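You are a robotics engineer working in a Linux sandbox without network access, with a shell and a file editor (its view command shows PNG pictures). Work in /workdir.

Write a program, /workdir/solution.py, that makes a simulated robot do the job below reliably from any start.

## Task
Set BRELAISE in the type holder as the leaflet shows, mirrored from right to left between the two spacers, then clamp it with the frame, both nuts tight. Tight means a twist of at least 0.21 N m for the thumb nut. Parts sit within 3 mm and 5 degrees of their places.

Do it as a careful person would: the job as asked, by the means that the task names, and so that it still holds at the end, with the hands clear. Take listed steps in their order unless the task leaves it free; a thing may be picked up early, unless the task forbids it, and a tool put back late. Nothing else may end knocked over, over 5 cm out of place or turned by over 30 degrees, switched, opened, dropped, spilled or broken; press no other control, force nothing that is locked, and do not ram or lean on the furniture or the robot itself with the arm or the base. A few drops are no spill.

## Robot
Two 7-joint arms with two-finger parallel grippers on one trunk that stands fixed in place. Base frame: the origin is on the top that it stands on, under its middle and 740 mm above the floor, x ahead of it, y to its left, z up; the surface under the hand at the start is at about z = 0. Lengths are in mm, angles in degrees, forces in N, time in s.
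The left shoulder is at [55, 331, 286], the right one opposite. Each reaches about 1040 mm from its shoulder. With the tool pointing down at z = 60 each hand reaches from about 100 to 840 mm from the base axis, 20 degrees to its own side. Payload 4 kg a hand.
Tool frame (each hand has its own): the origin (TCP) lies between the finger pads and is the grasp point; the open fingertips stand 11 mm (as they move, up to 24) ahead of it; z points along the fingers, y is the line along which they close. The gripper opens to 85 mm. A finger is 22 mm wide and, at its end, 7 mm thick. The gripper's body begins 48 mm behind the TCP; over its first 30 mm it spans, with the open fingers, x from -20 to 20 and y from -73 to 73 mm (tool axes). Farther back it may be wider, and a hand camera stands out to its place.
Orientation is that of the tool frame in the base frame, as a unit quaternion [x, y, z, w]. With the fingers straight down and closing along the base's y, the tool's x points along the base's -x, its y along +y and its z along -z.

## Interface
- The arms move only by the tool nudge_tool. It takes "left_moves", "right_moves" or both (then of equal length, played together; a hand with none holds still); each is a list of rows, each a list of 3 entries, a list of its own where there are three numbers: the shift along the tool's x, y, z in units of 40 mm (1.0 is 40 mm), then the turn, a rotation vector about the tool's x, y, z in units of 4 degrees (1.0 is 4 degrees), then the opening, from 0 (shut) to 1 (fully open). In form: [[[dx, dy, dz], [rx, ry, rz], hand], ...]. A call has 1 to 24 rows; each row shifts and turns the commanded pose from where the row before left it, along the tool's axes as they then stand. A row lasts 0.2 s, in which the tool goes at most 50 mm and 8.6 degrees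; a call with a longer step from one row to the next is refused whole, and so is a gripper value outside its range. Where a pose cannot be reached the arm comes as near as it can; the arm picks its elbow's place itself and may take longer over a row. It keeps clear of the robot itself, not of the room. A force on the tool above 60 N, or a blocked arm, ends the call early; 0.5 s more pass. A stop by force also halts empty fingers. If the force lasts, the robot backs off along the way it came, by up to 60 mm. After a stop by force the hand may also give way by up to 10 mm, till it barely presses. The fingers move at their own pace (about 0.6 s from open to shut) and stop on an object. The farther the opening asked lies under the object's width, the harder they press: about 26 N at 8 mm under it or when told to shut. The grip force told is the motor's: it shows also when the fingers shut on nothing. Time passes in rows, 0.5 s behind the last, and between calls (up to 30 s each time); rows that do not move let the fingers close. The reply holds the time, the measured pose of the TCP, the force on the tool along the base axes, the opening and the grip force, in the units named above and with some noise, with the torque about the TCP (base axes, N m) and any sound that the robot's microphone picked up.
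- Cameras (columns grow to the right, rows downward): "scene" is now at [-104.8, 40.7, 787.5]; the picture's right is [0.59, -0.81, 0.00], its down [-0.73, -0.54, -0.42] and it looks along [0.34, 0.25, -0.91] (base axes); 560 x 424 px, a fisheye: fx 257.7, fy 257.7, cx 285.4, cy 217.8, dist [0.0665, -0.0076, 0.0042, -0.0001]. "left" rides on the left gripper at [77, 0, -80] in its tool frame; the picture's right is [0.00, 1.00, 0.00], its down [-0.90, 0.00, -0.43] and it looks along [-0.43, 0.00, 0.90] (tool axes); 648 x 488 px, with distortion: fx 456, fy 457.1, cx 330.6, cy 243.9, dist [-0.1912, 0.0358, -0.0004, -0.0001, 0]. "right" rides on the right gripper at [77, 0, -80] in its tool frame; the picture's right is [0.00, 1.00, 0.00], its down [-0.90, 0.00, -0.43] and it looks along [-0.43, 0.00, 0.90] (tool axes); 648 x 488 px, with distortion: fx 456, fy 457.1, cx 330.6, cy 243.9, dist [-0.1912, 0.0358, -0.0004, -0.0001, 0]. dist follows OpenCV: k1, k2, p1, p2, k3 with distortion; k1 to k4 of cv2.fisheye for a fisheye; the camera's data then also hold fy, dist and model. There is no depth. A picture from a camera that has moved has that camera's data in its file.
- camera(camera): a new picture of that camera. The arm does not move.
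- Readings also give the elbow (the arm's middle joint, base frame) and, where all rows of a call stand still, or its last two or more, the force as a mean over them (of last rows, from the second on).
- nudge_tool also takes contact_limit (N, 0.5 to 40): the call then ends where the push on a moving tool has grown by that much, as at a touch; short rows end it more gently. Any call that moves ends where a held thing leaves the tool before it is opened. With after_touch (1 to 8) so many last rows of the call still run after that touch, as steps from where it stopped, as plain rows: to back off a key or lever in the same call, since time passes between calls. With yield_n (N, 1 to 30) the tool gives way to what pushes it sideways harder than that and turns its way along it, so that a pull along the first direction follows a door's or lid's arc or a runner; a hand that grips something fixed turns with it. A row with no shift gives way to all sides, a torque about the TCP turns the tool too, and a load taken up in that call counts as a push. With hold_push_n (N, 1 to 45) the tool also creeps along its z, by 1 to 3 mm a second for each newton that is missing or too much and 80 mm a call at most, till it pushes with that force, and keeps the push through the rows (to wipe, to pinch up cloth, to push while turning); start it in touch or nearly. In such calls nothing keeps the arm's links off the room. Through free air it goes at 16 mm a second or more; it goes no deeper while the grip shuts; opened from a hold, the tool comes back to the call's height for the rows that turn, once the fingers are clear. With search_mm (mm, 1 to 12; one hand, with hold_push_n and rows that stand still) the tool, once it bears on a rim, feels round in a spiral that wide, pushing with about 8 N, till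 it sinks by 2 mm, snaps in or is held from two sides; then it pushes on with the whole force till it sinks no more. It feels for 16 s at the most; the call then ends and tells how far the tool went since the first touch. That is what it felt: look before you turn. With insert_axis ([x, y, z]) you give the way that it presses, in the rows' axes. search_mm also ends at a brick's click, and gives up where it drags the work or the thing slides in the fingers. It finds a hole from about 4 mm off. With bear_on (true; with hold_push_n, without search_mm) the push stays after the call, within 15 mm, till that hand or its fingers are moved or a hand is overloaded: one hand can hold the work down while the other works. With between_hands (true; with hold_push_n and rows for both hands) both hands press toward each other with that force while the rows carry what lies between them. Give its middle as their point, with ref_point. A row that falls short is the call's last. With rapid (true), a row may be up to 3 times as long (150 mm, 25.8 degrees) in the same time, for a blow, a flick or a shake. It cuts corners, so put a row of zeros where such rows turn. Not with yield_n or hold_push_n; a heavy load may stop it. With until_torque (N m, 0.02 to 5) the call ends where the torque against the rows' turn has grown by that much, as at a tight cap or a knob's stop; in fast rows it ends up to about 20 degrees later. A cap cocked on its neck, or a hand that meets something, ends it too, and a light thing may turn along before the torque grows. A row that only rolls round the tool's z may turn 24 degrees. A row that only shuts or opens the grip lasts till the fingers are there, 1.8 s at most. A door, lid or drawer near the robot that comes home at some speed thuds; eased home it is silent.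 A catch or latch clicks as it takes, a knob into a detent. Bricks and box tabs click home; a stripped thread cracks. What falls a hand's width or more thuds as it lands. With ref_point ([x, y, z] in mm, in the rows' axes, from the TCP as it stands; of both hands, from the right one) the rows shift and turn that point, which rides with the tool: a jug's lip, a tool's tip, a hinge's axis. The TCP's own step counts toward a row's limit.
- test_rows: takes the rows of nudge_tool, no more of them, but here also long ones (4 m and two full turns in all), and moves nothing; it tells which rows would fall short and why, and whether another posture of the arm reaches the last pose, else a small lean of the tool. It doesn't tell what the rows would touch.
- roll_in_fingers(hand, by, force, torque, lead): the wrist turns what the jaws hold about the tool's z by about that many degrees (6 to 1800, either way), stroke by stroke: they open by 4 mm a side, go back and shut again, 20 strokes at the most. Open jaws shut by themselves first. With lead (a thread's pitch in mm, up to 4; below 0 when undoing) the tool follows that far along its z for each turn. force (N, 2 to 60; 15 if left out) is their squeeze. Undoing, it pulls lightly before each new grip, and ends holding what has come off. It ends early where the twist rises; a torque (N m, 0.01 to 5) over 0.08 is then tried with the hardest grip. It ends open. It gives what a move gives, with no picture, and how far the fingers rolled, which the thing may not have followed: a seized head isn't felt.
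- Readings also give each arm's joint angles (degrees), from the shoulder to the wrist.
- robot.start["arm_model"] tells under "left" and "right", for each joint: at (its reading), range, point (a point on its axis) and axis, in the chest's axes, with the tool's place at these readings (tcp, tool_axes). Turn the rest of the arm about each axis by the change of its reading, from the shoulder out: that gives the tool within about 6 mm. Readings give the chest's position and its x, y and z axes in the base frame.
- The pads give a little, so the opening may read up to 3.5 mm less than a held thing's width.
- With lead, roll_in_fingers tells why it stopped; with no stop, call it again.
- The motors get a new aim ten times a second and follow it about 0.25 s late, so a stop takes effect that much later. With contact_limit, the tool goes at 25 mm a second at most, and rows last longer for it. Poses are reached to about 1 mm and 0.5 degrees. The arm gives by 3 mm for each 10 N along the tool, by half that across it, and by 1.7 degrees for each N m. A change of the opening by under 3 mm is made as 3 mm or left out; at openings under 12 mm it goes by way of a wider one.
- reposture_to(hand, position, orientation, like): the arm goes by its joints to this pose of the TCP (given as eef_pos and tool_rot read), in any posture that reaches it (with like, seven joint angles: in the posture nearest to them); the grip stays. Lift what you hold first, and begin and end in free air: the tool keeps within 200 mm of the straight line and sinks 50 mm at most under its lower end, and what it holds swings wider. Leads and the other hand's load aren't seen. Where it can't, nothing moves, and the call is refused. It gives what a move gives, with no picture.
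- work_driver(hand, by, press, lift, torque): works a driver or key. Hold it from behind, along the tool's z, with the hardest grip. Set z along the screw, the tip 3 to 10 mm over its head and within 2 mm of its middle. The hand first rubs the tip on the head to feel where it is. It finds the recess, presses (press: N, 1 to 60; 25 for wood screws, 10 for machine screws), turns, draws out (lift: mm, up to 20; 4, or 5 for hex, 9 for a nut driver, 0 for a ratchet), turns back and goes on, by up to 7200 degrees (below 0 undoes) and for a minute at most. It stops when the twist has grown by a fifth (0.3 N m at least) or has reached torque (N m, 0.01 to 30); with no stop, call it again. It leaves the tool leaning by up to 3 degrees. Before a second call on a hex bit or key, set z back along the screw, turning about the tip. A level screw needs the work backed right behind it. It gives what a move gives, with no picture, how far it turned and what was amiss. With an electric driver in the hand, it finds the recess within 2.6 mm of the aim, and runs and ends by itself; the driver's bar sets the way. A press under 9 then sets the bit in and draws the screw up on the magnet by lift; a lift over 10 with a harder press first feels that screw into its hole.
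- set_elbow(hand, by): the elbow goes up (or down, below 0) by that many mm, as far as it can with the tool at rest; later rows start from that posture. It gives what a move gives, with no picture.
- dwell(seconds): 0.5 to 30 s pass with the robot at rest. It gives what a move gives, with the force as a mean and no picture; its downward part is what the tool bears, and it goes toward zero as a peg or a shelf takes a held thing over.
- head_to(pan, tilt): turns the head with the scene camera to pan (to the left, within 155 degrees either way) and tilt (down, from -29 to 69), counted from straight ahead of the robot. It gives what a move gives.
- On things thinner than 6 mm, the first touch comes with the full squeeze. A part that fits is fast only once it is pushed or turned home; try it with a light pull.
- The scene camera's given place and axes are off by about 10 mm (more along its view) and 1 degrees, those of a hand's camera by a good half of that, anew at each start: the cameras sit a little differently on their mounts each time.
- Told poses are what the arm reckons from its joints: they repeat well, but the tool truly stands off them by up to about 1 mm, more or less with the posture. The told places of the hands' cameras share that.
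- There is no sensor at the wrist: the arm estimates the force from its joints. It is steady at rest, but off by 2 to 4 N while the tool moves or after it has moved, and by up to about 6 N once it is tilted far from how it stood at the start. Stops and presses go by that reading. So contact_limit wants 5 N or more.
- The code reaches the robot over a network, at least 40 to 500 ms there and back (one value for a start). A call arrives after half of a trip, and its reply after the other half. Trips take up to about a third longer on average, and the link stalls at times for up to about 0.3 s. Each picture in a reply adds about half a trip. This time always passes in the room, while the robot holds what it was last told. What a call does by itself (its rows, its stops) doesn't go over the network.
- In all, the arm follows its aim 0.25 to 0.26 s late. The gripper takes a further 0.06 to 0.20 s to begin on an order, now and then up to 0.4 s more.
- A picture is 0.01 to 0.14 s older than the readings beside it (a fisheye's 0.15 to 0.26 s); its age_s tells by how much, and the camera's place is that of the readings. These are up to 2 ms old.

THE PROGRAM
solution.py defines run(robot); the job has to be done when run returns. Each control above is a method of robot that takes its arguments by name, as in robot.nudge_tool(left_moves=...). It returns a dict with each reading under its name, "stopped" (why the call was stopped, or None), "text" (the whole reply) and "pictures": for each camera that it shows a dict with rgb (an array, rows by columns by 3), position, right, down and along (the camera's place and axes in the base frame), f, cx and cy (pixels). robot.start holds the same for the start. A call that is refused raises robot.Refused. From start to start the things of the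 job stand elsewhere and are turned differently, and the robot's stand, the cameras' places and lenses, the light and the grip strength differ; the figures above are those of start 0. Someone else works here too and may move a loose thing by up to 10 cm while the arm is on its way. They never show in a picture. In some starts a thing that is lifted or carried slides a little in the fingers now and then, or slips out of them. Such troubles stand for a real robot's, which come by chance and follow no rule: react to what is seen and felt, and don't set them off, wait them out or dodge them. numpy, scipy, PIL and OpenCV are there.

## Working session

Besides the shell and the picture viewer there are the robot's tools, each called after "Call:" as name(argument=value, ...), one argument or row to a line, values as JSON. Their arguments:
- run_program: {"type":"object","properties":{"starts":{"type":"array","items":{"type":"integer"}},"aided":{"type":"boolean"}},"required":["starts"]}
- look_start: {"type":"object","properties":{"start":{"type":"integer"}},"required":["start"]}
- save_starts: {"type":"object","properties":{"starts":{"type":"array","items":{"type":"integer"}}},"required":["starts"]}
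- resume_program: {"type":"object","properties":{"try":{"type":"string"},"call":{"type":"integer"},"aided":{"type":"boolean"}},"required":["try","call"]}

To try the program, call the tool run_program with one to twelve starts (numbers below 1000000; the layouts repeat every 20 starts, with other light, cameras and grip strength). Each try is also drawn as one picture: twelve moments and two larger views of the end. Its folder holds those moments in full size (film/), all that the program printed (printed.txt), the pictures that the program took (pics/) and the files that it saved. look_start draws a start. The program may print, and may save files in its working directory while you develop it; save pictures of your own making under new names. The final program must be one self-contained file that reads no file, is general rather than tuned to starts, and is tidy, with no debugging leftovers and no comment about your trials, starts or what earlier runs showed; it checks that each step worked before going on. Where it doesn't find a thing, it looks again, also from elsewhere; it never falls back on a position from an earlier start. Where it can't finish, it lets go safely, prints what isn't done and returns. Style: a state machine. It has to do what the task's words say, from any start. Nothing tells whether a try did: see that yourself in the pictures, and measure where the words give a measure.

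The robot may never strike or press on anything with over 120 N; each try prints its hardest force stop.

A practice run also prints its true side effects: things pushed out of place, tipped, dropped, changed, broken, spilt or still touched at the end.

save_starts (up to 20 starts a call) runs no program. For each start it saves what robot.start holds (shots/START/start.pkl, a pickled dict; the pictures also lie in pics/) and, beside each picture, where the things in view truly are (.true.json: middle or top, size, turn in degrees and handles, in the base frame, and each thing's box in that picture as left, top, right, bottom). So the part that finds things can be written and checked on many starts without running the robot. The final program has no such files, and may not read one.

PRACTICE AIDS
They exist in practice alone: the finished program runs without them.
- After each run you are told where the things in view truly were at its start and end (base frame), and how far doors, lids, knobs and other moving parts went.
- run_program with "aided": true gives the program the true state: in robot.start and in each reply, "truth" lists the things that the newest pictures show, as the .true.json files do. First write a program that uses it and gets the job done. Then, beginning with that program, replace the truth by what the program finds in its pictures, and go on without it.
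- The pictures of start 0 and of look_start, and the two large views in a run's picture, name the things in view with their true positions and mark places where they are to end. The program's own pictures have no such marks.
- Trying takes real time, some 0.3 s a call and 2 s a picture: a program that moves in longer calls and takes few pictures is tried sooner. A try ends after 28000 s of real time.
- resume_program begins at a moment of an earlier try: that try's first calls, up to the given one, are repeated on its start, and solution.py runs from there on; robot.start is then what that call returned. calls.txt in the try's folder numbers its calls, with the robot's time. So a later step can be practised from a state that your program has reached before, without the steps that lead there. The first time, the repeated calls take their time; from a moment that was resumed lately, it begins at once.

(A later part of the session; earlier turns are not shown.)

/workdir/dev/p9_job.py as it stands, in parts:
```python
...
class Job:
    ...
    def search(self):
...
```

```bash
cd /workdir; cat > /tmp/rp.py <<'E'
import re,glob,numpy as np
pat=re.compile(r"#(\d+) t(\d+) (\w+) ([lr]) (\d+) (.*?)\[([-\d., e]+)\] F \[([-\d., e]+)\] w ([\d.]+) J \[([-\d, ]+)\](.*)")
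for f in sorted(glob.glob('runs/02[1-6]_*/log.txt')):
    last={}; prev={}
    for l in open(f):
        m=pat.search(l)
        if not m: continue
        n,t,c,h=m[1],int(m[2]),m[3],m[4]
        p=np.array(eval('['+m[7]+']')); J=np.array(eval('['+m[10]+']'))
        if c=='reposture' and h in last:
            p0,J0,c0,t0=last[h]
            d=np.linalg.norm(p-p0)
            if d<25 and np.abs(J-J0).max()>25:
                print(f[5:-8],n,h,'prev',c0,prev.get(h),'z%.0f d%.0f'%(p[2],d),J0,J,m[11][:60])
        prev[h]=last[h][2] if h in last else None
        last[h]=(p,J,c,t)
E
python /tmp/rp.py
```

```text
021_start41 4 l prev nudge nudge z300 d2 [-48  11  39  97  -8  73   9] [-78  10   2  95   0  73   1]   
021_start41 6 r prev nudge None z350 d1 [-48  37 -94  85  37  96 137] [ -5  10 -10  86   2  82 175]   
021_start41 19 l prev nudge nudge z214 d1 [ 18  50 -70  82  34  67  33] [ 52  31  -1  83 -19  63  75]   
021_start41 32 l prev nudge nudge z128 d1 [ 57  19  28 129 -38  45 -20] [ 34  18   0 128 -28  39 -32]   
021_start41 55 l prev nudge nudge z180 d1 [ 87  24  29 107 -32  39 -78] [ 65  22   0 106 -13  35 -96]   
021_start41 99 l prev nudge nudge z93 d0 [  87   40   26  101  -56   27 -117] [  71   38    2  101  -23   18 -143]   
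021_start41 111 l prev nudge nudge z94 d1 [ 18  40 -51 111  42  48  25] [ 51  29   0 112   0  38  66]   
021_start41 161 l prev nudge nudge z95 d1 [ 73  26  40 126 -29  36 -34] [ 43  23   0 125   0  31 -64]   
021_start41 180 l prev nudge nudge z95 d0 [ 66  31  44 121 -33  41 -88] [  36   26    1  119   -1   34 -121]   
021_start41 188 l prev nudge nudge z91 d1 [ 48  50 -42  85  36  58 -15] [71 42 -1 86  1 50 12]   
021_start41 201 l prev nudge nudge z95 d1 [ 74  24  47 133 -33  34 -91] [  40   19    1  131   -1   28 -127]   
021_start41 209 l prev nudge nudge z92 d0 [ 46  48 -43  90  37  56 -16] [70 40 -1 91  0 48 13]   
021_start41 275 l prev nudge nudge z129 d0 [ 47  19 -39 133  49  41  34] [ 77  15  -2 134  35  32  49]   
021_start41 280 l prev nudge nudge z94 d1 [  94   28   48  128  -35   38 -108] [  59   22    1  127   -1   30 -145]   
021_start41 288 l prev nudge nudge z92 d1 [ 42  44 -43  99  38  52 -18] [ 69  35   0 100   0  44  15]   
021_start41 310 l prev nudge nudge z299 d1 [ 41 -28  96  97  28  80 -29] [-78  10   2  95   0  73   0]   
021_start41 313 r prev nudge nudge z105 d1 [  4  38 -32 100  26  49 -19] [ 25  33   0 101   0  45   4]   
021_start41 320 r prev nudge nudge z87 d1 [-30  27  33 129 -31  46  -1] [-54  25   1 128 -14  40 -21]   
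021_start41 348 r prev nudge nudge z172 d1 [ 16  18 -71 131  35  61  68] [ 72   6  -3 132  20  52  90]   
021_start41 351 r prev nudge reposture z172 d0 [ 36   8  31 130 -22  55  50] [  9   8   1 129 -18  54  44]   
021_start41 397 r prev nudge nudge z234 d1 [-21 -15  25 132   7  61 -18] [-52 -12   1 132   0  60  -7]   
021_start41 409 r prev nudge nudge z233 d1 [-14  11 -45 112   9  59  85] [ 20   7  -4 113   1  59  94]   
021_start41 441 r prev nudge nudge z300 d1 [-34  14  58  97 -12  75  15] [-78  10   2  95   0  73   0]   
021_start42 4 l prev nudge nudge z300 d2 [-42  12  46  97  -9  74  11] [-76  10   4  96   0  73   1]   
021_start42 6 r prev nudge None z349 d1 [  25   14   58   88  -12   84 -146] [ -19   10    0   86    0   83 -160]   
021_start42 18 l prev nudge nudge z214 d1 [ 22  49 -67  81  32  66  32] [ 55  32   0  82 -19  63  72]   
021_start42 36 l prev nudge nudge z126 d1 [ 64  18 -32 133  44  42  47] [ 89  15  -2 134  33  35  60]   
021_start42 56 l prev nudge nudge z90 d1 [ 104   30   49  126  -51   35 -109] [  69   24    1  125   -9   23 -152]   
021_start42 77 l prev nudge nudge z140 d1 [ 72  34 -25 100  39  56  41] [ 90  31   1 101  23  49  55]   
021_start42 99 l prev nudge nudge z178 d1 [ 70  42 -40  82  45  74  38] [91 36 -1 83 21 63 57]   
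021_start42 118 l prev nudge nudge z78 d1 [  88   72   37   50    8   84 -115] [  76   69    0   50   39   90 -131]   
021_start42 128 l prev nudge nudge z91 d1 [ 29  60 -54  72  48  70  51] [52 48 -2 73  1 58 81]   
021_start42 237 l prev nudge nudge z79 d1 [ 20  71 -32  54 -13  79 117] [ 30  67  -2  54 -39  86 130]   
021_start42 252 l prev nudge nudge z91 d2 [ 94  44  31  88 -27  54  33] [75 42 -1 86  0 50 11]   
021_start42 356 l prev nudge nudge z300 d1 [-25  20  75  97 -20  77  24] [-78  10   2  96   0  73   0]   
021_start42 359 r prev nudge nudge z105 d3 [  2  33 -27 107  21  44 -12] [ 21  30   0 108   0  41   8]   
021_start42 366 r prev nudge nudge z87 d1 [-36  25  35 133 -29  44   6] [-63  23   0 132 -11  39 -15]   
021_start42 386 r prev nudge nudge z179 d1 [ 45   9 -43 130  22  58  75] [ 78   6  -7 131  17  56  82]   
021_start42 390 r prev nudge nudge z180 d1 [ 42   2  36 135 -19  55 -13] [ 17   3   9 134 -18  55 -15]   
021_start42 395 r prev nudge nudge z85 d0 [  9  33  30 127 -31  57 -93] [ -11   31    2  126  -18   50 -110]   
021_start42 408 r prev nudge nudge z76 d1 [  1  35 -37 125  34  51 -12] [ 27  29   0 126  11  43  14]   
021_start42 424 r prev nudge nudge z180 d1 [ 55   7 -31 130  20  57  39] [ 81   6  -3 130  17  55  44]   
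021_start42 458 r prev nudge nudge z300 d1 [-42  12  47  97  -9  74  11] [-77  10   3  96   0  73   1]   
021_start44 4 l prev nudge nudge z300 d1 [-46  12  42  97  -8  74  10] [-77  10   2  95   0  73   0]   
021_start44 6 r prev nudge None z350 d1 [  28   28   58   73  -23   91 -153] [  -4   21    1   71    0   86 -174]   
021_start44 19 l prev nudge nudge z214 d1 [ 11  44 -71  94  29  61  33] [ 51  24   0  96 -20  58  78]   
021_start44 109 l prev nudge nudge z89 d1 [ 45  36  37 131 -29  60 -62] [ 18  32   0 130 -13  52 -86]   
021_start44 119 l prev nudge nudge z300 d1 [-53  11  32  96  -6  73   7] [-78  10   2  95   0  73   0]   
021_start44 122 r prev nudge nudge z105 d1 [ -1  29 -29 115  21  40 -41] [ 20  26   0 115   0  38 -20]   
021_start44 183 l prev nudge nudge z92 d2 [ 43  49 -54  96  46  58 -17] [74 36 -1 98  1 45 20]   
021_start44 215 l prev nudge nudge z300 d2 [-33  15  60  97 -13  75  16] [-78  10   2  95   0  73   0]   
021_start44 218 r prev nudge nudge z95 d1 [ 48  56 -49  75  43  67 -11] [70 46 -1 76  1 57 17]   
021_start44 235 r prev nudge nudge z179 d1 [ 62  -1 -33 138  24  46 107] [ 93  -1  -2 139  24  46 106]   
021_start44 361 r prev nudge nudge z122 d0 [ 29  24  39 125 -15  54 -38] [  0  21   1 124   0  51 -58]   
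021_start44 368 r prev nudge nudge z106 d1 [ 26  33 -31 132  40  60 -73] [ 49  28   0 133  29  51 -55]   
021_start44 373 r prev nudge nudge z124 d0 [-22  19  28 130 -26  50 -48] [-47  18  -1 129 -16  46 -61]   
021_start44 377 r prev nudge nudge z108 d1 [ -4  39 -54 138  57  70  61] [ 34  26   0 139  42  45  86]   
021_start44 387 r prev nudge nudge z300 d1 [-44  12  44  96  -9  74  10] [-76  10   4  95   0  73   1]   
021_start44 391 l prev nudge nudge z90 d1 [ 64  75 -54  26  51  89  97] [ 72  69  -1  27   1  83 109]   
021_start44 399 l prev nudge nudge z98 d0 [100  51  42  76 -35  65 -93] [  79   46    1   75    0   57 -117]   
021_start44 445 l prev nudge nudge z300 d2 [-32  16  62  97 -14  75  17] [-78  10   2  95   0  73   1]   
021_start44 453 r prev nudge nudge z124 d0 [-26  20 -29 129  29  49  55] [ -4  18   0 130  19  45  68]   
021_start44 459 r prev nudge nudge z103 d1 [-42  39  56 137 -53  71 -75] [ -80   28    3  135  -40   48 -100]   
021_start44 463 r prev nudge nudge z240 d1 [-38  13 -42 107  10  62 -27] [ -4   9   0 108   0  61 -15]   
021_start44 468 r prev nudge nudge z108 d0 [ 11  29 -29 139  51  56  73] [ 34  26   0 139  43  44  87]   
021_start44 472 r prev nudge nudge z124 d1 [-13  21  43 131 -30  52  19] [-46  17   1 130 -17  46   1]   
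021_start44 482 r prev nudge nudge z108 d1 [  2  33 -42 138  54  62  68] [ 32  26  -1 139  44  45  85]   
021_start44 487 r prev nudge nudge z127 d1 [ -8  23  32 123 -16  55  32] [-32  21   0 122  -4  53  16]   
021_start44 491 r prev nudge nudge z125 d1 [-29  12  32 142 -39  39 -85] [-55  11   1 141 -32  35 -95]   
021_start44 495 r prev nudge nudge z127 d0 [-41  25 -49 129  37  55  44] [ -3  17   0 130  19  45  68]   
021_start44 505 r prev nudge nudge z103 d1 [-42  39  57 137 -53  72 -75] [ -80   28    3  135  -40   48 -100]   
021_start44 509 r prev nudge nudge z86 d0 [-51  26 -32 132  19  37 -26] [-26  22   0 132  -1  35  -1]   
021_start44 552 r prev nudge nudge z86 d1 [ 28  27 -30 126  26  32 101] [ 51  24  -1 126   1  29 126]   
021_start44 575 r prev nudge nudge z119 d1 [ 103   25   49  124  -30   42 -149] [ 60  20  -6 122   2  36 174]   
021_start44 576 r prev reposture nudge z117 d2 [ 60  20  -6 122   2  36 174] [ 68  20   2 123  -1  36  79]   
021_start44 584 r prev nudge nudge z117 d0 [ 45  23 -26 122  16  38  59] [ 66  20   0 122   0  36  77]   
021_start44 593 r prev nudge nudge z300 d2 [-26  20  73  97 -20  77  23] [-77  10   3  95   0  73   0]   
021_start45 4 l prev nudge nudge z300 d1 [-43  12  46  97  -9  74  11] [-78  10   2  95   0  73   0]   
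021_start45 6 r prev nudge None z350 d1 [-52  36 -95  87  36  95 139] [-19  10 -24  88   4  82 174]   
021_start45 19 l prev nudge nudge z214 d1 [ 21  51 -68  78  33  69  35] [ 52  34   0  79 -19  65  75]   
021_start45 28 l prev nudge nudge z118 d0 [ 74  14  26 140 -56  21 -37] [ 52  14   0 139 -42  16 -52]   
021_start45 33 l prev nudge nudge z120 d0 [ 56  20 -28 132  48  37  75] [ 77  17  -2 133  36  31  88]   
021_start45 159 l prev nudge nudge z94 d1 [ 82  27  57 134 -40  37 -85] [  39   19    1  133   -1   27 -129]   
021_start45 167 l prev nudge nudge z92 d0 [ 44  49 -45  90  39  58  -8] [69 40 -1 91  1 49 21]   
021_start45 200 l prev nudge nudge z121 d0 [ 40  40 -36  98  52  52  76] [64 34  1 99 23 40 99]   
021_start45 227 l prev nudge nudge z91 d1 [ 52  42 -27  93  23  50   3] [70 38  0 94  0 47 23]   
021_start45 266 l prev nudge nudge z152 d0 [114  24  26 127  71  15 -19] [ 91  23  -2 126  80  27 -27]   
021_start45 272 l prev nudge nudge z105 d0 [ 47  38 -30  97  24  49   7] [67 35  0 98  0 47 30]   
021_start45 320 l prev nudge nudge z300 d1 [ 41 -32  91  97  32  82 -34] [-75  10   5  96   0  73   1]   
021_start45 323 r prev nudge nudge z105 d3 [ -7  30 -26 112  20  42 -91] [ 12  27   0 112   0  39 -71]   
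021_start45 347 r prev nudge nudge z171 d1 [ 40   9 -40 132  25  54  81] [ 70   6  -6 133  20  52  88]   
021_start45 390 r prev nudge nudge z118 d1 [ 15  13  34 137 -14  32  -8] [-12  12   1 136   0  31 -26]   
021_start45 396 r prev nudge nudge z96 d0 [-46  31  33 142 -59  56 -86] [-69  28   2 141 -53  42 -98]   
021_start45 410 r prev nudge reposture z87 d1 [-53  24 -29 131  24  29 -25] [-30  21   0 132   0  26   0]   
021_start45 426 r prev nudge nudge z300 d1 [-51  11  34  96  -6  74   7] [-77  10   3  95   0  73   0]   
021_start45 429 l prev nudge nudge z86 d4 [ 40  64 -40  51  37  75  62] [53 58 -1 52  1 69 79]   
021_start45 436 l prev nudge nudge z97 d1 [ 85  57  26  56 -23  71 -59] [ 75  56   0  55   0  68 -72]   
021_start45 453 l prev nudge nudge z119 d1 [ 59  62 -45  51  39  79 158] [ 73  55  -4  52   4  72 174]   
021_start45 454 l prev reposture nudge z117 d3 [ 73  55  -4  52   4  72 174] [ 75  54   1  54  -1  71 -71]   
021_start45 468 l prev nudge nudge z117 d1 [ 62  58 -33  53  29  74  95] [ 74  55  -2  53   1  71 108]   
021_start45 471 l prev nudge nudge z117 d1 [ 88  57  36  55 -31  75 -56] [ 75  55   0  53   0  71 -72]   
021_start45 492 l prev nudge nudge z117 d1 [ 57  63 -51  52  45  79 175] [  75   54    1   54   -2   71 -161]   
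021_start45 500 l prev nudge nudge z118 d0 [ 58  62 -46  53  41  78 169] [  76   54    2   54   -2   70 -168]   
021_start45 501 l prev reposture nudge z117 d1 [  76   54    2   54   -2   70 -168] [ 74  54   0  53   0  71 -72]   
021_start45 517 l prev nudge nudge z300 d1 [-53  11  32  96  -6  73   7] [-76  10   4  95   0  73   1]   
021_start45 526 r prev nudge nudge z97 d0 [ 12  34 -58 127  45  42  28] [ 52  20  -2 129   2  29  74]   
021_start45 536 r prev nudge nudge z122 d1 [ 101   25   62  129  -34   43 -136] [  56   17    2  127   -1   35 -173]   
021_start45 537 r prev reposture nudge z117 d6 [  56   17    2  127   -1   35 -173] [ 52  17  -3 128   1  34  75]   
021_start45 544 r prev nudge nudge z118 d0 [ 110   37   79  129  -47   53 -168] [  46   18  -11  127 -172  -34  -51]   
021_start45 554 r prev nudge nudge z116 d1 [ 86  20  39 129 -21  37 -82] [  55   18    1  127    0   34 -105]   
021_start45 557 r prev nudge nudge z117 d1 [ 17  26 -48 126  31  39  43] [ 53  18  -2 127   1  34  75]   
021_start45 564 r prev nudge nudge z118 d0 [ 99  24  57 129 -32  40 -95] [  56   17    1  128    0   34 -132]   
021_start45 567 r prev nudge nudge z117 d1 [ 14  28 -54 126  35  41  38] [ 52  18  -2 127   1  34  75]   
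021_start45 574 r prev nudge nudge z118 d0 [ 100   25   60  129  -34   42 -147] [ 54  17   0 128   0  34 174]   
021_start45 575 r prev reposture nudge z117 d1 [ 54  17   0 128   0  34 174] [ 53  17  -1 127   1  34  75]   
021_start45 582 r prev nudge nudge z118 d1 [ 92  21  48 129 -26  39 -75] [  55   17    0  127    0   34 -105]   
021_start45 585 r prev nudge nudge z117 d1 [ 17  26 -48 126  31  39  43] [ 52  17  -3 127   1  34  74]   
021_start45 592 r prev nudge nudge z118 d1 [101  26  61 129 -35  43 -96] [  55   17    0  127    0   34 -136]   
021_start45 595 r prev nudge nudge z300 d0 [-51  11  34  96  -6  74   8] [-78  10   2  95   0  73   0]   
021_start45 605 l prev nudge nudge z118 d1 [ 63  58 -30  53  26  74  20] [75 54  0 53  0 71 34]   
021_start45 608 l prev nudge nudge z300 d2 [-34  14  58  97 -12  75  15] [-77  11   3  95   0  74   0]   
021_start46 4 l prev nudge nudge z300 d0 [-26  19  73  97 -19  77  22] [-78  10   2  95   0  73   0]   
021_start46 17 l prev nudge nudge z214 d0 [ 22  49 -66  80  31  66  33] [ 55  32   0  82 -19  63  72]   
021_start46 84 l prev nudge nudge z95 d1 [  96   42   61  114  -38   55 -102] [  56   29    0  112    6   44 -149]   
021_start46 92 l prev nudge nudge z93 d1 [ 48  52 -47  85  44  53 -16] [72 42 -1 85 -1 43 17]   
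021_start46 112 l prev nudge nudge z95 d0 [ 91  32  45 118 -34  42  -8] [ 58  26   0 117   0  35 -44]   
021_start46 130 l prev nudge nudge z300 d2 [-51  11  34  96  -6  74   7] [-78  10   2  95   0  73   0]   
021_start46 133 r prev nudge nudge z105 d0 [   4   30  -28  114   21   40 -105] [ 25  26   0 115   0  38 -84]   
021_start46 139 r prev nudge nudge z92 d1 [ 54  50 -37  80  32  59  -1] [72 44 -1 81  1 54 21]   
021_start46 154 r prev nudge nudge z300 d2 [-27  18  69  97 -17  77  20] [-78  10   2  95   0  73   0]   
021_start46 243 l prev nudge nudge z300 d2 [-41  13  48  97 -10  74  12] [-78  10   2  95   0  73   0]   
021_start46 246 r prev nudge nudge z84 d0 [  61   38  -29  103   25   44 -103] [ 80  34   0 104   0  40 -80]   
021_start46 261 r prev nudge nudge z300 d1 [-29  17  68  97 -17  76  20] [-78  10   2  95   0  73   1]   
021_start46 278 l prev nudge nudge z168 d2 [ 57  61 -37  41  21  98 -41] [ 68  57   0  41  -6  97 -28]   
021_start46 423 l prev nudge nudge z94 d1 [ 33  26 -42 131  32  33 -10] [ 64  20  -2 132   2  28  22]   
021_start46 461 l prev nudge nudge z300 d1 [-28  18  68  97 -17  76  20] [-77  10   3  96   0  73   1]   
021_start46 473 r prev nudge nudge z79 d1 [ 23  33 -47 132  41  47 -14] [ 57  24  -1 133  14  36  18]   
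021_start46 491 r prev nudge nudge z119 d1 [  1  23  37 127 -21  53  -8] [-26  21   1 126  -7  50 -26]   
021_start46 497 r prev nudge nudge z98 d0 [ -52   31   39  142  -53   58 -100] [ -80   28    0  141  -44   42 -117]   
021_start46 502 r prev nudge nudge z117 d0 [-46  28 -31 120  23  55 -61] [-23  24   0 121   9  51 -44]   
021_start46 505 r prev nudge reposture z118 d1 [-38  22 -30 128  35  48  60] [-14  19   0 129  23  42  75]   
< truncated lines 142-2501 >
...2 [  60   48    3   67   -2   63 -167] [ 58  48  -1  67   0  64 -79]   
026_start117 496 l prev nudge nudge z118 d1 [ 37  58 -50  65  42  73 165] [  60   48    3   66   -2   64 -166]   
026_start117 504 l prev nudge nudge z117 d1 [ 37  58 -50  66  43  73 164] [  59   48    2   67   -2   64 -167]   
026_start117 505 l prev reposture nudge z117 d0 [  59   48    2   67   -2   64 -167] [ 58  48   0  67   0  64 -78]   
026_start117 512 l prev nudge nudge z118 d0 [ 44  52 -32  66  28  67  73] [59 48  1 67  0 64 91]   
026_start117 515 l prev nudge nudge z118 d1 [ 77  52  40  68 -33  70 -57] [ 59  48   0  67   0  64 -78]   
026_start117 524 l prev nudge nudge z300 d4 [-57  10  29  97  -5  73   6] [-78  10   2  95   0  73   0]   
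026_start62 4 l prev nudge nudge z300 d2 [-33  14  59  97 -13  75  15] [-78  10   2  95   0  73   1]   
026_start62 6 r prev nudge None z350 d1 [   5   23   43   74  -15   88 -144] [ -20   20    2   73    0   86 -157]   
026_start62 18 l prev nudge nudge z214 d1 [ 15  49 -72  87  33  65  31] [ 52  28  -1  89 -19  60  76]   
026_start62 50 l prev nudge nudge z91 d1 [ 103   30   47  126  -48   34 -112] [  69   24    1  125   -8   23 -153]   
026_start62 58 l prev nudge nudge z92 d1 [ 61  60 -39  60  34  78  -9] [77 54  0 60  2 72  9]   
026_start62 133 l prev nudge nudge z96 d1 [ 75  29  42 122 -31  39 -99] [  46   25    1  121   -1   34 -131]   
026_start62 148 l prev nudge nudge z90 d1 [ 30  50 -45  86  39  59  19] [55 41  1 87 -1 50 51]   
026_start62 238 l prev nudge nudge z81 d1 [ 22  63 -29  64 -11  70 114] [ 34  60  -3  64 -34  76 128]   
026_start62 248 l prev nudge nudge z91 d1 [ 81  54  51  78 -44  67 -54] [ 56  46   0  76   0  56 -85]   
026_start62 255 l prev nudge nudge z92 d1 [ 56  41 -28  96  24  49  -7] [73 37 -1 96  1 45 12]   
026_start62 318 l prev nudge nudge z300 d1 [-41  12  48  96 -10  74  12] [-78  10   2  95   0  73   0]   
026_start62 321 r prev nudge nudge z105 d3 [ -5  33 -37 112  28  43 -78] [ 20  27   0 113   0  39 -50]   
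026_start62 328 r prev nudge nudge z87 d0 [-38  25  32 133 -27  43   3] [-62  23   0 132 -11  39 -16]   
026_start62 337 r prev nudge nudge z105 d1 [ 27  28 -47 131  33  50  -9] [ 62  19  -2 132  12  42  17]   
026_start62 353 r prev nudge nudge z111 d1 [ 20  21  38 133   4  37  -6] [ -9  19   1 132  22  40 -27]   
026_start62 358 r prev nudge nudge z110 d1 [ -34   20   38  135  -43   44 -112] [ -63   18    1  134  -29   36 -129]   
026_start62 362 r prev nudge nudge z86 d1 [-61  29 -35 127  25  41 -23] [-35  24   0 128   1  37   3]   
026_start62 378 r prev nudge nudge z300 d4 [-53  11  34  97  -6  73   8] [-78  10   2  95   0  73   0]   
026_start62 381 l prev nudge nudge z86 d4 [ 34  55 -43  75  38  64  34] [55 47  0 76  0 56 60]   
026_start62 388 l prev nudge nudge z97 d1 [ 92  57  36  59 -31  71 -92] [  77   54    0   58    0   66 -110]   
026_start62 452 l prev nudge nudge z125 d1 [ 68  59 -28  51  40  62 122] [ 77  56  -2  52  13  57 135]   
026_start62 457 l prev nudge nudge z300 d0 [-25  20  75  97 -20  77  24] [-77  10   2  95   0  73   0]   
026_start62 468 r prev nudge nudge z84 d1 [ 10  38 -30 107  22  51 -22] [ 30  33   0 107   0  48  -1]   
026_start62 484 r prev nudge nudge z97 d1 [ 23  29 -54 131  41  37  28] [ 62  18  -2 133   2  27  70]   
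026_start62 494 r prev nudge nudge z122 d1 [ 111   22   62  132  -31   41 -141] [  69   14    7  131   -3   33 -175]   
026_start62 495 r prev reposture nudge z117 d4 [  69   14    7  131   -3   33 -175] [ 60  15  -3 131   1  32  71]   
026_start62 502 r prev nudge nudge z119 d1 [ 106   21   56  132  -29   39 -150] [ 58  15  -4 131   0  33 173]   
026_start62 503 r prev reposture nudge z117 d3 [ 58  15  -4 131   0  33 173] [ 61  15  -2 131   0  32  73]   
026_start62 510 r prev nudge nudge z118 d1 [ 104   20   52  132  -27   37 -115] [  63   15    0  131   -1   33 -145]   
026_start62 513 r prev nudge nudge z117 d1 [ 19  26 -56 130  35  39  34] [ 61  15  -2 131   1  32  72]   
026_start62 527 r prev nudge nudge z121 d0 [ 119   32   79  133  -44   49 -173] [ 59  15  -4 131   1  33 131]   
026_start62 542 r prev nudge nudge z122 d1 [ 109   20   56  132  -25   38 -130] [  66   14    1  131    1   33 -163]   
026_start62 545 r prev nudge nudge z300 d1 [-49  11  37  96  -7  74   8] [-77  10   2  95   0  73   0]   
026_start63 2 l prev nudge None z350 d1 [  22   14   51   86  -11   84 -150] [ -15   12    2   84    0   83 -162]   
026_start63 7 r prev nudge nudge z300 d2 [-24  22  78  97 -22  78  26] [-78  10   2  95   0  73   0]   
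026_start63 18 l prev nudge nudge z214 d1 [-14  32 -74 111  16  56  54] [ 33  13  -3 112 -20  58  95]   
026_start63 28 l prev nudge nudge z110 d1 [ 24  41  62 133 -38  73 -48] [-17  28   2 131 -19  55 -84]   
026_start63 32 l prev nudge nudge z128 d0 [ 16  26 -61 134  33  56  16] [ 63  14   0 135  10  46  48]   
026_start63 38 l prev nudge reposture z110 d0 [ 11  29  30 134 -34  59 -72] [ -9  27   1 133 -24  52 -87]   
026_start63 43 r prev nudge nudge z105 d1 [ 21  39 -32  97  26  50 -35] [ 41  35   0  97   0  47 -12]   
026_start63 207 r prev nudge nudge z93 d2 [ 101   36   45  113  -46   41 -117] [  71   30    1  112   -7   30 -153]   
026_start63 219 r prev nudge nudge z94 d0 [ 52  49 -43  90  45  41 -20] [76 41  0 91 -6 32 19]   
026_start63 246 r prev nudge nudge z300 d1 [-26  19  73  97 -19  77  22] [-77  10   3  96   0  73   1]   
026_start63 250 l prev nudge nudge z89 d1 [ 61  62 -44  58  40  73  -9] [77 55  0 59  0 66 12]   
026_start63 289 l prev nudge nudge z97 d1 [ 89  33  26 107 -20  43 -51] [ 71  32   0 106   0  41 -71]   
026_start63 299 l prev nudge nudge z121 d1 [ 33  48 -65 103  49  62 135] [  77   29    7  105   -5   45 -174]   
026_start63 300 l prev reposture nudge z117 d4 [  77   29    7  105   -5   45 -174] [ 71  30   0 105   0  44 -72]   
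026_start63 307 l prev nudge nudge z119 d1 [ 31  51 -70 103  53  65 171] [ 77  29   7 105 174 -44  44]   
026_start63 317 l prev nudge nudge z118 d1 [ 35  45 -60 103  46  59 117] [ 69  30  -4 105   3  44 156]   
026_start63 320 l prev nudge nudge z117 d2 [109  40  58 106 -41  57 -32] [ 71  30   0 104   0  44 -72]   
026_start63 327 l prev nudge nudge z122 d2 [ 31  51 -69 103  53  65 169] [ 75  29   6 104 174 -45  42]   
026_start63 337 l prev nudge nudge z122 d1 [ 31  50 -69 103  52  65 169] [ 76  29   7 105 174 -45  42]   
026_start63 347 l prev nudge nudge z121 d1 [ 31  51 -70 103  53  66 170] [ 76  29   6 104 174 -45  42]   
026_start63 370 l prev nudge nudge z125 d1 [ 54  37 -31 100  46  40  67] [ 72  32  -2 101  19  31  90]   
026_start63 387 l prev nudge nudge z300 d1 [-28  17  68  97 -16  76  20] [-78  10   2  95   0  73   0]   
026_start63 390 r prev nudge nudge z85 d1 [  32   47  -33   87   30   54 -147] [  52   41    0   88   -1   49 -122]   
026_start63 398 r prev nudge nudge z98 d0 [ 42  50 -55  95  46  60  38] [71 36 -3 97  2 46 75]   
026_start63 424 r prev nudge nudge z117 d1 [ 55  38 -28  95  22  52  57] [71 35 -2 95  2 49 74]   
026_start63 433 r prev nudge nudge z117 d1 [ 54  38 -29  94  22  52  56] [71 35 -2 95  1 49 74]   
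026_start63 442 r prev nudge nudge z117 d0 [ 55  38 -29  94  22  52  57] [71 35 -2 95  1 49 74]   
026_start63 451 r prev nudge nudge z117 d0 [ 54  38 -30  94  23  52  56] [71 35 -2 95  2 49 74]   
026_start63 460 r prev nudge nudge z117 d1 [ 53  39 -31  94  24  53  55] [71 35 -2 95  2 49 74]   
026_start63 475 r prev nudge nudge z116 d2 [ 37  18 -28 130  15  34  57] [ 58  15  -2 131   1  32  72]   
026_start63 482 r prev nudge nudge z120 d1 [ 107   20   58  133  -29   38 -151] [ 57  15  -4 131   1  33 171]   
026_start63 483 r prev reposture nudge z117 d4 [ 57  15  -4 131   1  33 171] [ 61  15   0 131   0  32  73]   
026_start63 490 r prev nudge nudge z120 d1 [ 106   20   57  133  -28   38 -152] [ 57  15  -5 131   2  33 171]   
026_start63 491 r prev reposture nudge z117 d3 [ 57  15  -5 131   2  33 171] [ 59  15  -2 131   1  32  72]   
026_start63 498 r prev nudge nudge z120 d1 [ 107   21   58  133  -29   38 -151] [ 57  15  -5 131   2  33 171]   
026_start63 499 r prev reposture nudge z117 d4 [ 57  15  -5 131   2  33 171] [ 61  15   0 131   0  32  73]   
026_start63 506 r prev nudge nudge z121 d0 [ 108   22   60  132  -30   39 -149] [ 57  15  -4 130   2  34 171]   
026_start63 507 r prev reposture nudge z117 d4 [ 57  15  -4 130   2  34 171] [ 61  15   0 131   0  32  73]   
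026_start63 523 r prev nudge nudge z300 d1 [-29  17  66  97 -16  76  19] [-77  10   3  95   0  73   0]   
026_start72 3 l prev nudge nudge z300 d1 [-48  11  38  96  -7  74   9] [-78  10   2  95   0  73   1]   
026_start72 7 r prev nudge nudge z300 d1 [-24  21  76  97 -21  78  25] [-78  10   2  95   0  73   1]   
026_start72 18 l prev nudge nudge z213 d1 [-42  27 -85 122  10  56  50] [ 21   5  -1 123 -19  59  88]   
026_start72 23 l prev nudge nudge z106 d1 [-41  29  34 140 -28  55 102] [-67  26   1 139 -17  49  84]   
026_start72 27 l prev nudge nudge z108 d1 [ 30  36 -46 135  36  63  50] [ 64  27   0 136  19  51  78]   
026_start72 31 l prev nudge nudge z300 d1 [-25  20  74  97 -20  78  24] [-78  10   2  95   0  73   0]   
026_start72 34 r prev nudge nudge z106 d1 [ 25  47 -37  84  31  59 -99] [ 46  41   0  85   0  53 -75]   
026_start72 59 r prev nudge nudge z92 d1 [ 54  49 -28  78  25  58  10] [69 45  0 78  0 55 28]   
026_start72 71 r prev nudge nudge z300 d2 [ 43 -23 104  97  22  77 -22] [-76  10   4  96   0  73   1]   
026_start72 80 l prev nudge nudge z92 d1 [  7  27 -47 133  38  40  -2] [ 42  19  -1 134  10  32  29]   
026_start72 92 l prev nudge nudge z300 d1 [-36  14  55  97 -11  75  14] [-77  10   3  96   0  73   0]   
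026_start72 95 r prev nudge nudge z95 d1 [ 61  68 -48  42  44  81  -5] [74 61  0 43  0 74 11]   
026_start72 103 r prev nudge nudge z92 d1 [  88   46   36   85  -30   57 -125] [  68   43    0   84    0   52 -150]   
026_start72 116 r prev nudge nudge z95 d1 [ 61  67 -32  35  29  81   6] [69 65 -1 35  1 79 16]   
026_start72 124 r prev nudge nudge z93 d1 [  88   44   35   90  -29   55 -124] [  68   40    1   88   -1   50 -147]   
026_start72 137 r prev nudge nudge z94 d1 [ 63  64 -36  47  34  59  -3] [74 60 -1 48 -2 55 13]   
026_start72 145 r prev nudge nudge z93 d1 [  91   53   40   75  -22   74 -132] [  71   48    1   74    6   71 -155]   
026_start72 157 r prev nudge nudge z300 d0 [-28  17  69  97 -17  76  20] [-78  10   2  95   0  73   0]   
026_start72 166 l prev nudge nudge z92 d1 [  9  30 -49 130  40  36  -7] [ 45  21  -1 131   1  27  34]   
026_start72 178 l prev nudge nudge z94 d1 [-11  21  44 138 -32  37  -5] [-43  17   1 137 -10  31 -32]   
026_start72 186 l prev nudge nudge z92 d1 [ 25  32 -37 120  31  45  -2] [ 51  26  -1 121   6  39  23]   
026_start72 197 l prev nudge nudge z93 d1 [-26  24  39 136 -21  45  19] [-56  21   0 135  -3  41  -3]   
026_start72 211 l prev nudge nudge z91 d1 [-11  31 -41 122  35  37  34] [ 18  24  -1 123   1  31  69]   
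026_start72 251 l prev nudge nudge z112 d1 [-35  33  42 131 -30  65 -56] [-64  28   2 130 -17  56 -78]   
026_start72 255 l prev nudge nudge z111 d0 [-19  50 -65 126  40  78  41] [ 22  29  -1 128  15  57  83]   
026_start72 259 l prev nudge nudge z300 d1 [-33  15  60  97 -13  75  16] [-78  10   2  95   0  73   0]   
026_start72 262 r prev nudge nudge z91 d5 [ 73  72 -39  25  37  87 -93] [ 80  69   0  25   0  84 -84]   
026_start72 297 r prev nudge nudge z185 d1 [ 80  19  30 112 -33  40 -88] [  57   18    0  112  -17   35 -103]   
026_start72 337 r prev nudge nudge z111 d1 [ 24  38  38 117 -42  73 -78] [ -1  33   1 116 -27  60 -97]   
026_start72 340 r prev nudge reposture z86 d0 [ 13  27 -28 126  17  39 -25] [ 34  24  -1 127   0  38  -4]   
026_start72 361 r prev nudge nudge z98 d1 [ 58  53 -29  68  25  64  54] [70 49 -2 68  1 61 70]   
026_start72 375 r prev nudge nudge z122 d0 [  89   51   38   68  -32   70 -160] [ 67  48  -8  67   6  64 175]   
026_start72 376 r prev reposture nudge z117 d5 [ 67  48  -8  67   6  64 175] [70 48 -1 67  1 64 71]   
026_start72 383 r prev nudge nudge z120 d0 [  88   50   35   69  -29   67 -169] [ 69  48  -4  68   2  63 169]   
026_start72 384 r prev reposture nudge z118 d3 [ 69  48  -4  68   2  63 169] [70 48 -1 67  1 64 71]   
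026_start72 391 r prev nudge nudge z119 d1 [  88   51   35   68  -28   68 -170] [ 71  48  -1  67   2  63 169]   
026_start72 392 r prev reposture nudge z117 d2 [ 71  48  -1  67   2  63 169] [71 48 -1 67  1 64 70]   
026_start72 399 r prev nudge nudge z120 d1 [  88   51   35   68  -29   68 -169] [ 69  48  -3  67   3  64 169]   
026_start72 400 r prev reposture nudge z117 d2 [ 69  48  -3  67   3  64 169] [71 48  0 67  0 64 71]   
026_start72 407 r prev nudge nudge z119 d0 [  88   51   36   69  -30   68 -168] [ 69  48  -3  67   2  63 170]   
026_start72 408 r prev reposture nudge z117 d2 [ 69  48  -3  67   2  63 170] [71 48  0 67  0 64 71]   
026_start72 415 r prev nudge nudge z119 d1 [  88   51   35   68  -28   68 -169] [ 69  48  -3  67   3  64 169]   
026_start72 416 r prev reposture nudge z117 d2 [ 69  48  -3  67   3  64 169] [71 48 -1 67  0 64 71]   
026_start72 464 r prev nudge nudge z124 d1 [  96   38   58  108  -39   56 -143] [ 53  28  -6 107   4  45 173]   
026_start72 465 r prev reposture nudge z118 d6 [ 53  28  -6 107   4  45 173] [ 58  28   0 108   0  43  68]   
026_start72 472 r prev nudge nudge z120 d1 [ 100   42   65  109  -45   59 -167] [  52   28  -10  107 -172  -43  -38]   
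026_start72 482 r prev nudge nudge z118 d1 [  87   32   41  109  -28   48 -111] [  59   28    0  108    0   43 -139]   
026_start72 485 r prev nudge nudge z117 d1 [ 23  41 -55 106  41  54  30] [ 56  28  -2 107   1  43  68]   
026_start72 500 r prev nudge nudge z118 d1 [ 101   43   67  109  -46   59 -167] [  52   28   -9  108 -172  -43  -39]   
026_start72 510 r prev nudge nudge z121 d1 [  99   41   64  109  -44   58 -166] [ 55  28  -4 108   3  43 146]   
026_start72 526 r prev nudge nudge z118 d1 [ 102   46   71  109  -49   63 -175] [ 56  28  -2 107   1  44 134]   
026_start72 549 r prev nudge nudge z118 d1 [  88   51   35   68  -28   68 -169] [ 70  48  -3  67   3  64 169]   
026_start72 550 r prev reposture nudge z117 d1 [ 70  48  -3  67   3  64 169] [70 48 -1 67  1 64 70]   
026_start72 557 r prev nudge nudge z118 d1 [  88   51   35   69  -28   67 -169] [ 70  48  -1  68   1  63 170]   
026_start72 558 r prev reposture nudge z117 d1 [ 70  48  -1  68   1  63 170] [70 48 -1 67  1 64 70]   
026_start72 565 r prev nudge nudge z119 d1 [  89   51   36   69  -29   67 -168] [ 70  48  -2  68   3  63 170]   
026_start72 566 r prev reposture nudge z117 d3 [ 70  48  -2  68   3  63 170] [71 48  0 67  0 64 71]   
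026_start72 573 r prev nudge nudge z119 d1 [  89   51   37   69  -30   67 -167] [ 70  47  -3  68   2  62 170]   
026_start72 574 r prev reposture nudge z117 d2 [ 70  47  -3  68   2  62 170] [71 48 -1 67  1 63 70]   
026_start72 583 r prev nudge nudge z300 d1 [ 44 -44  78  97  43  92 -47] [-77  10   3  95   0  73   0]   
```

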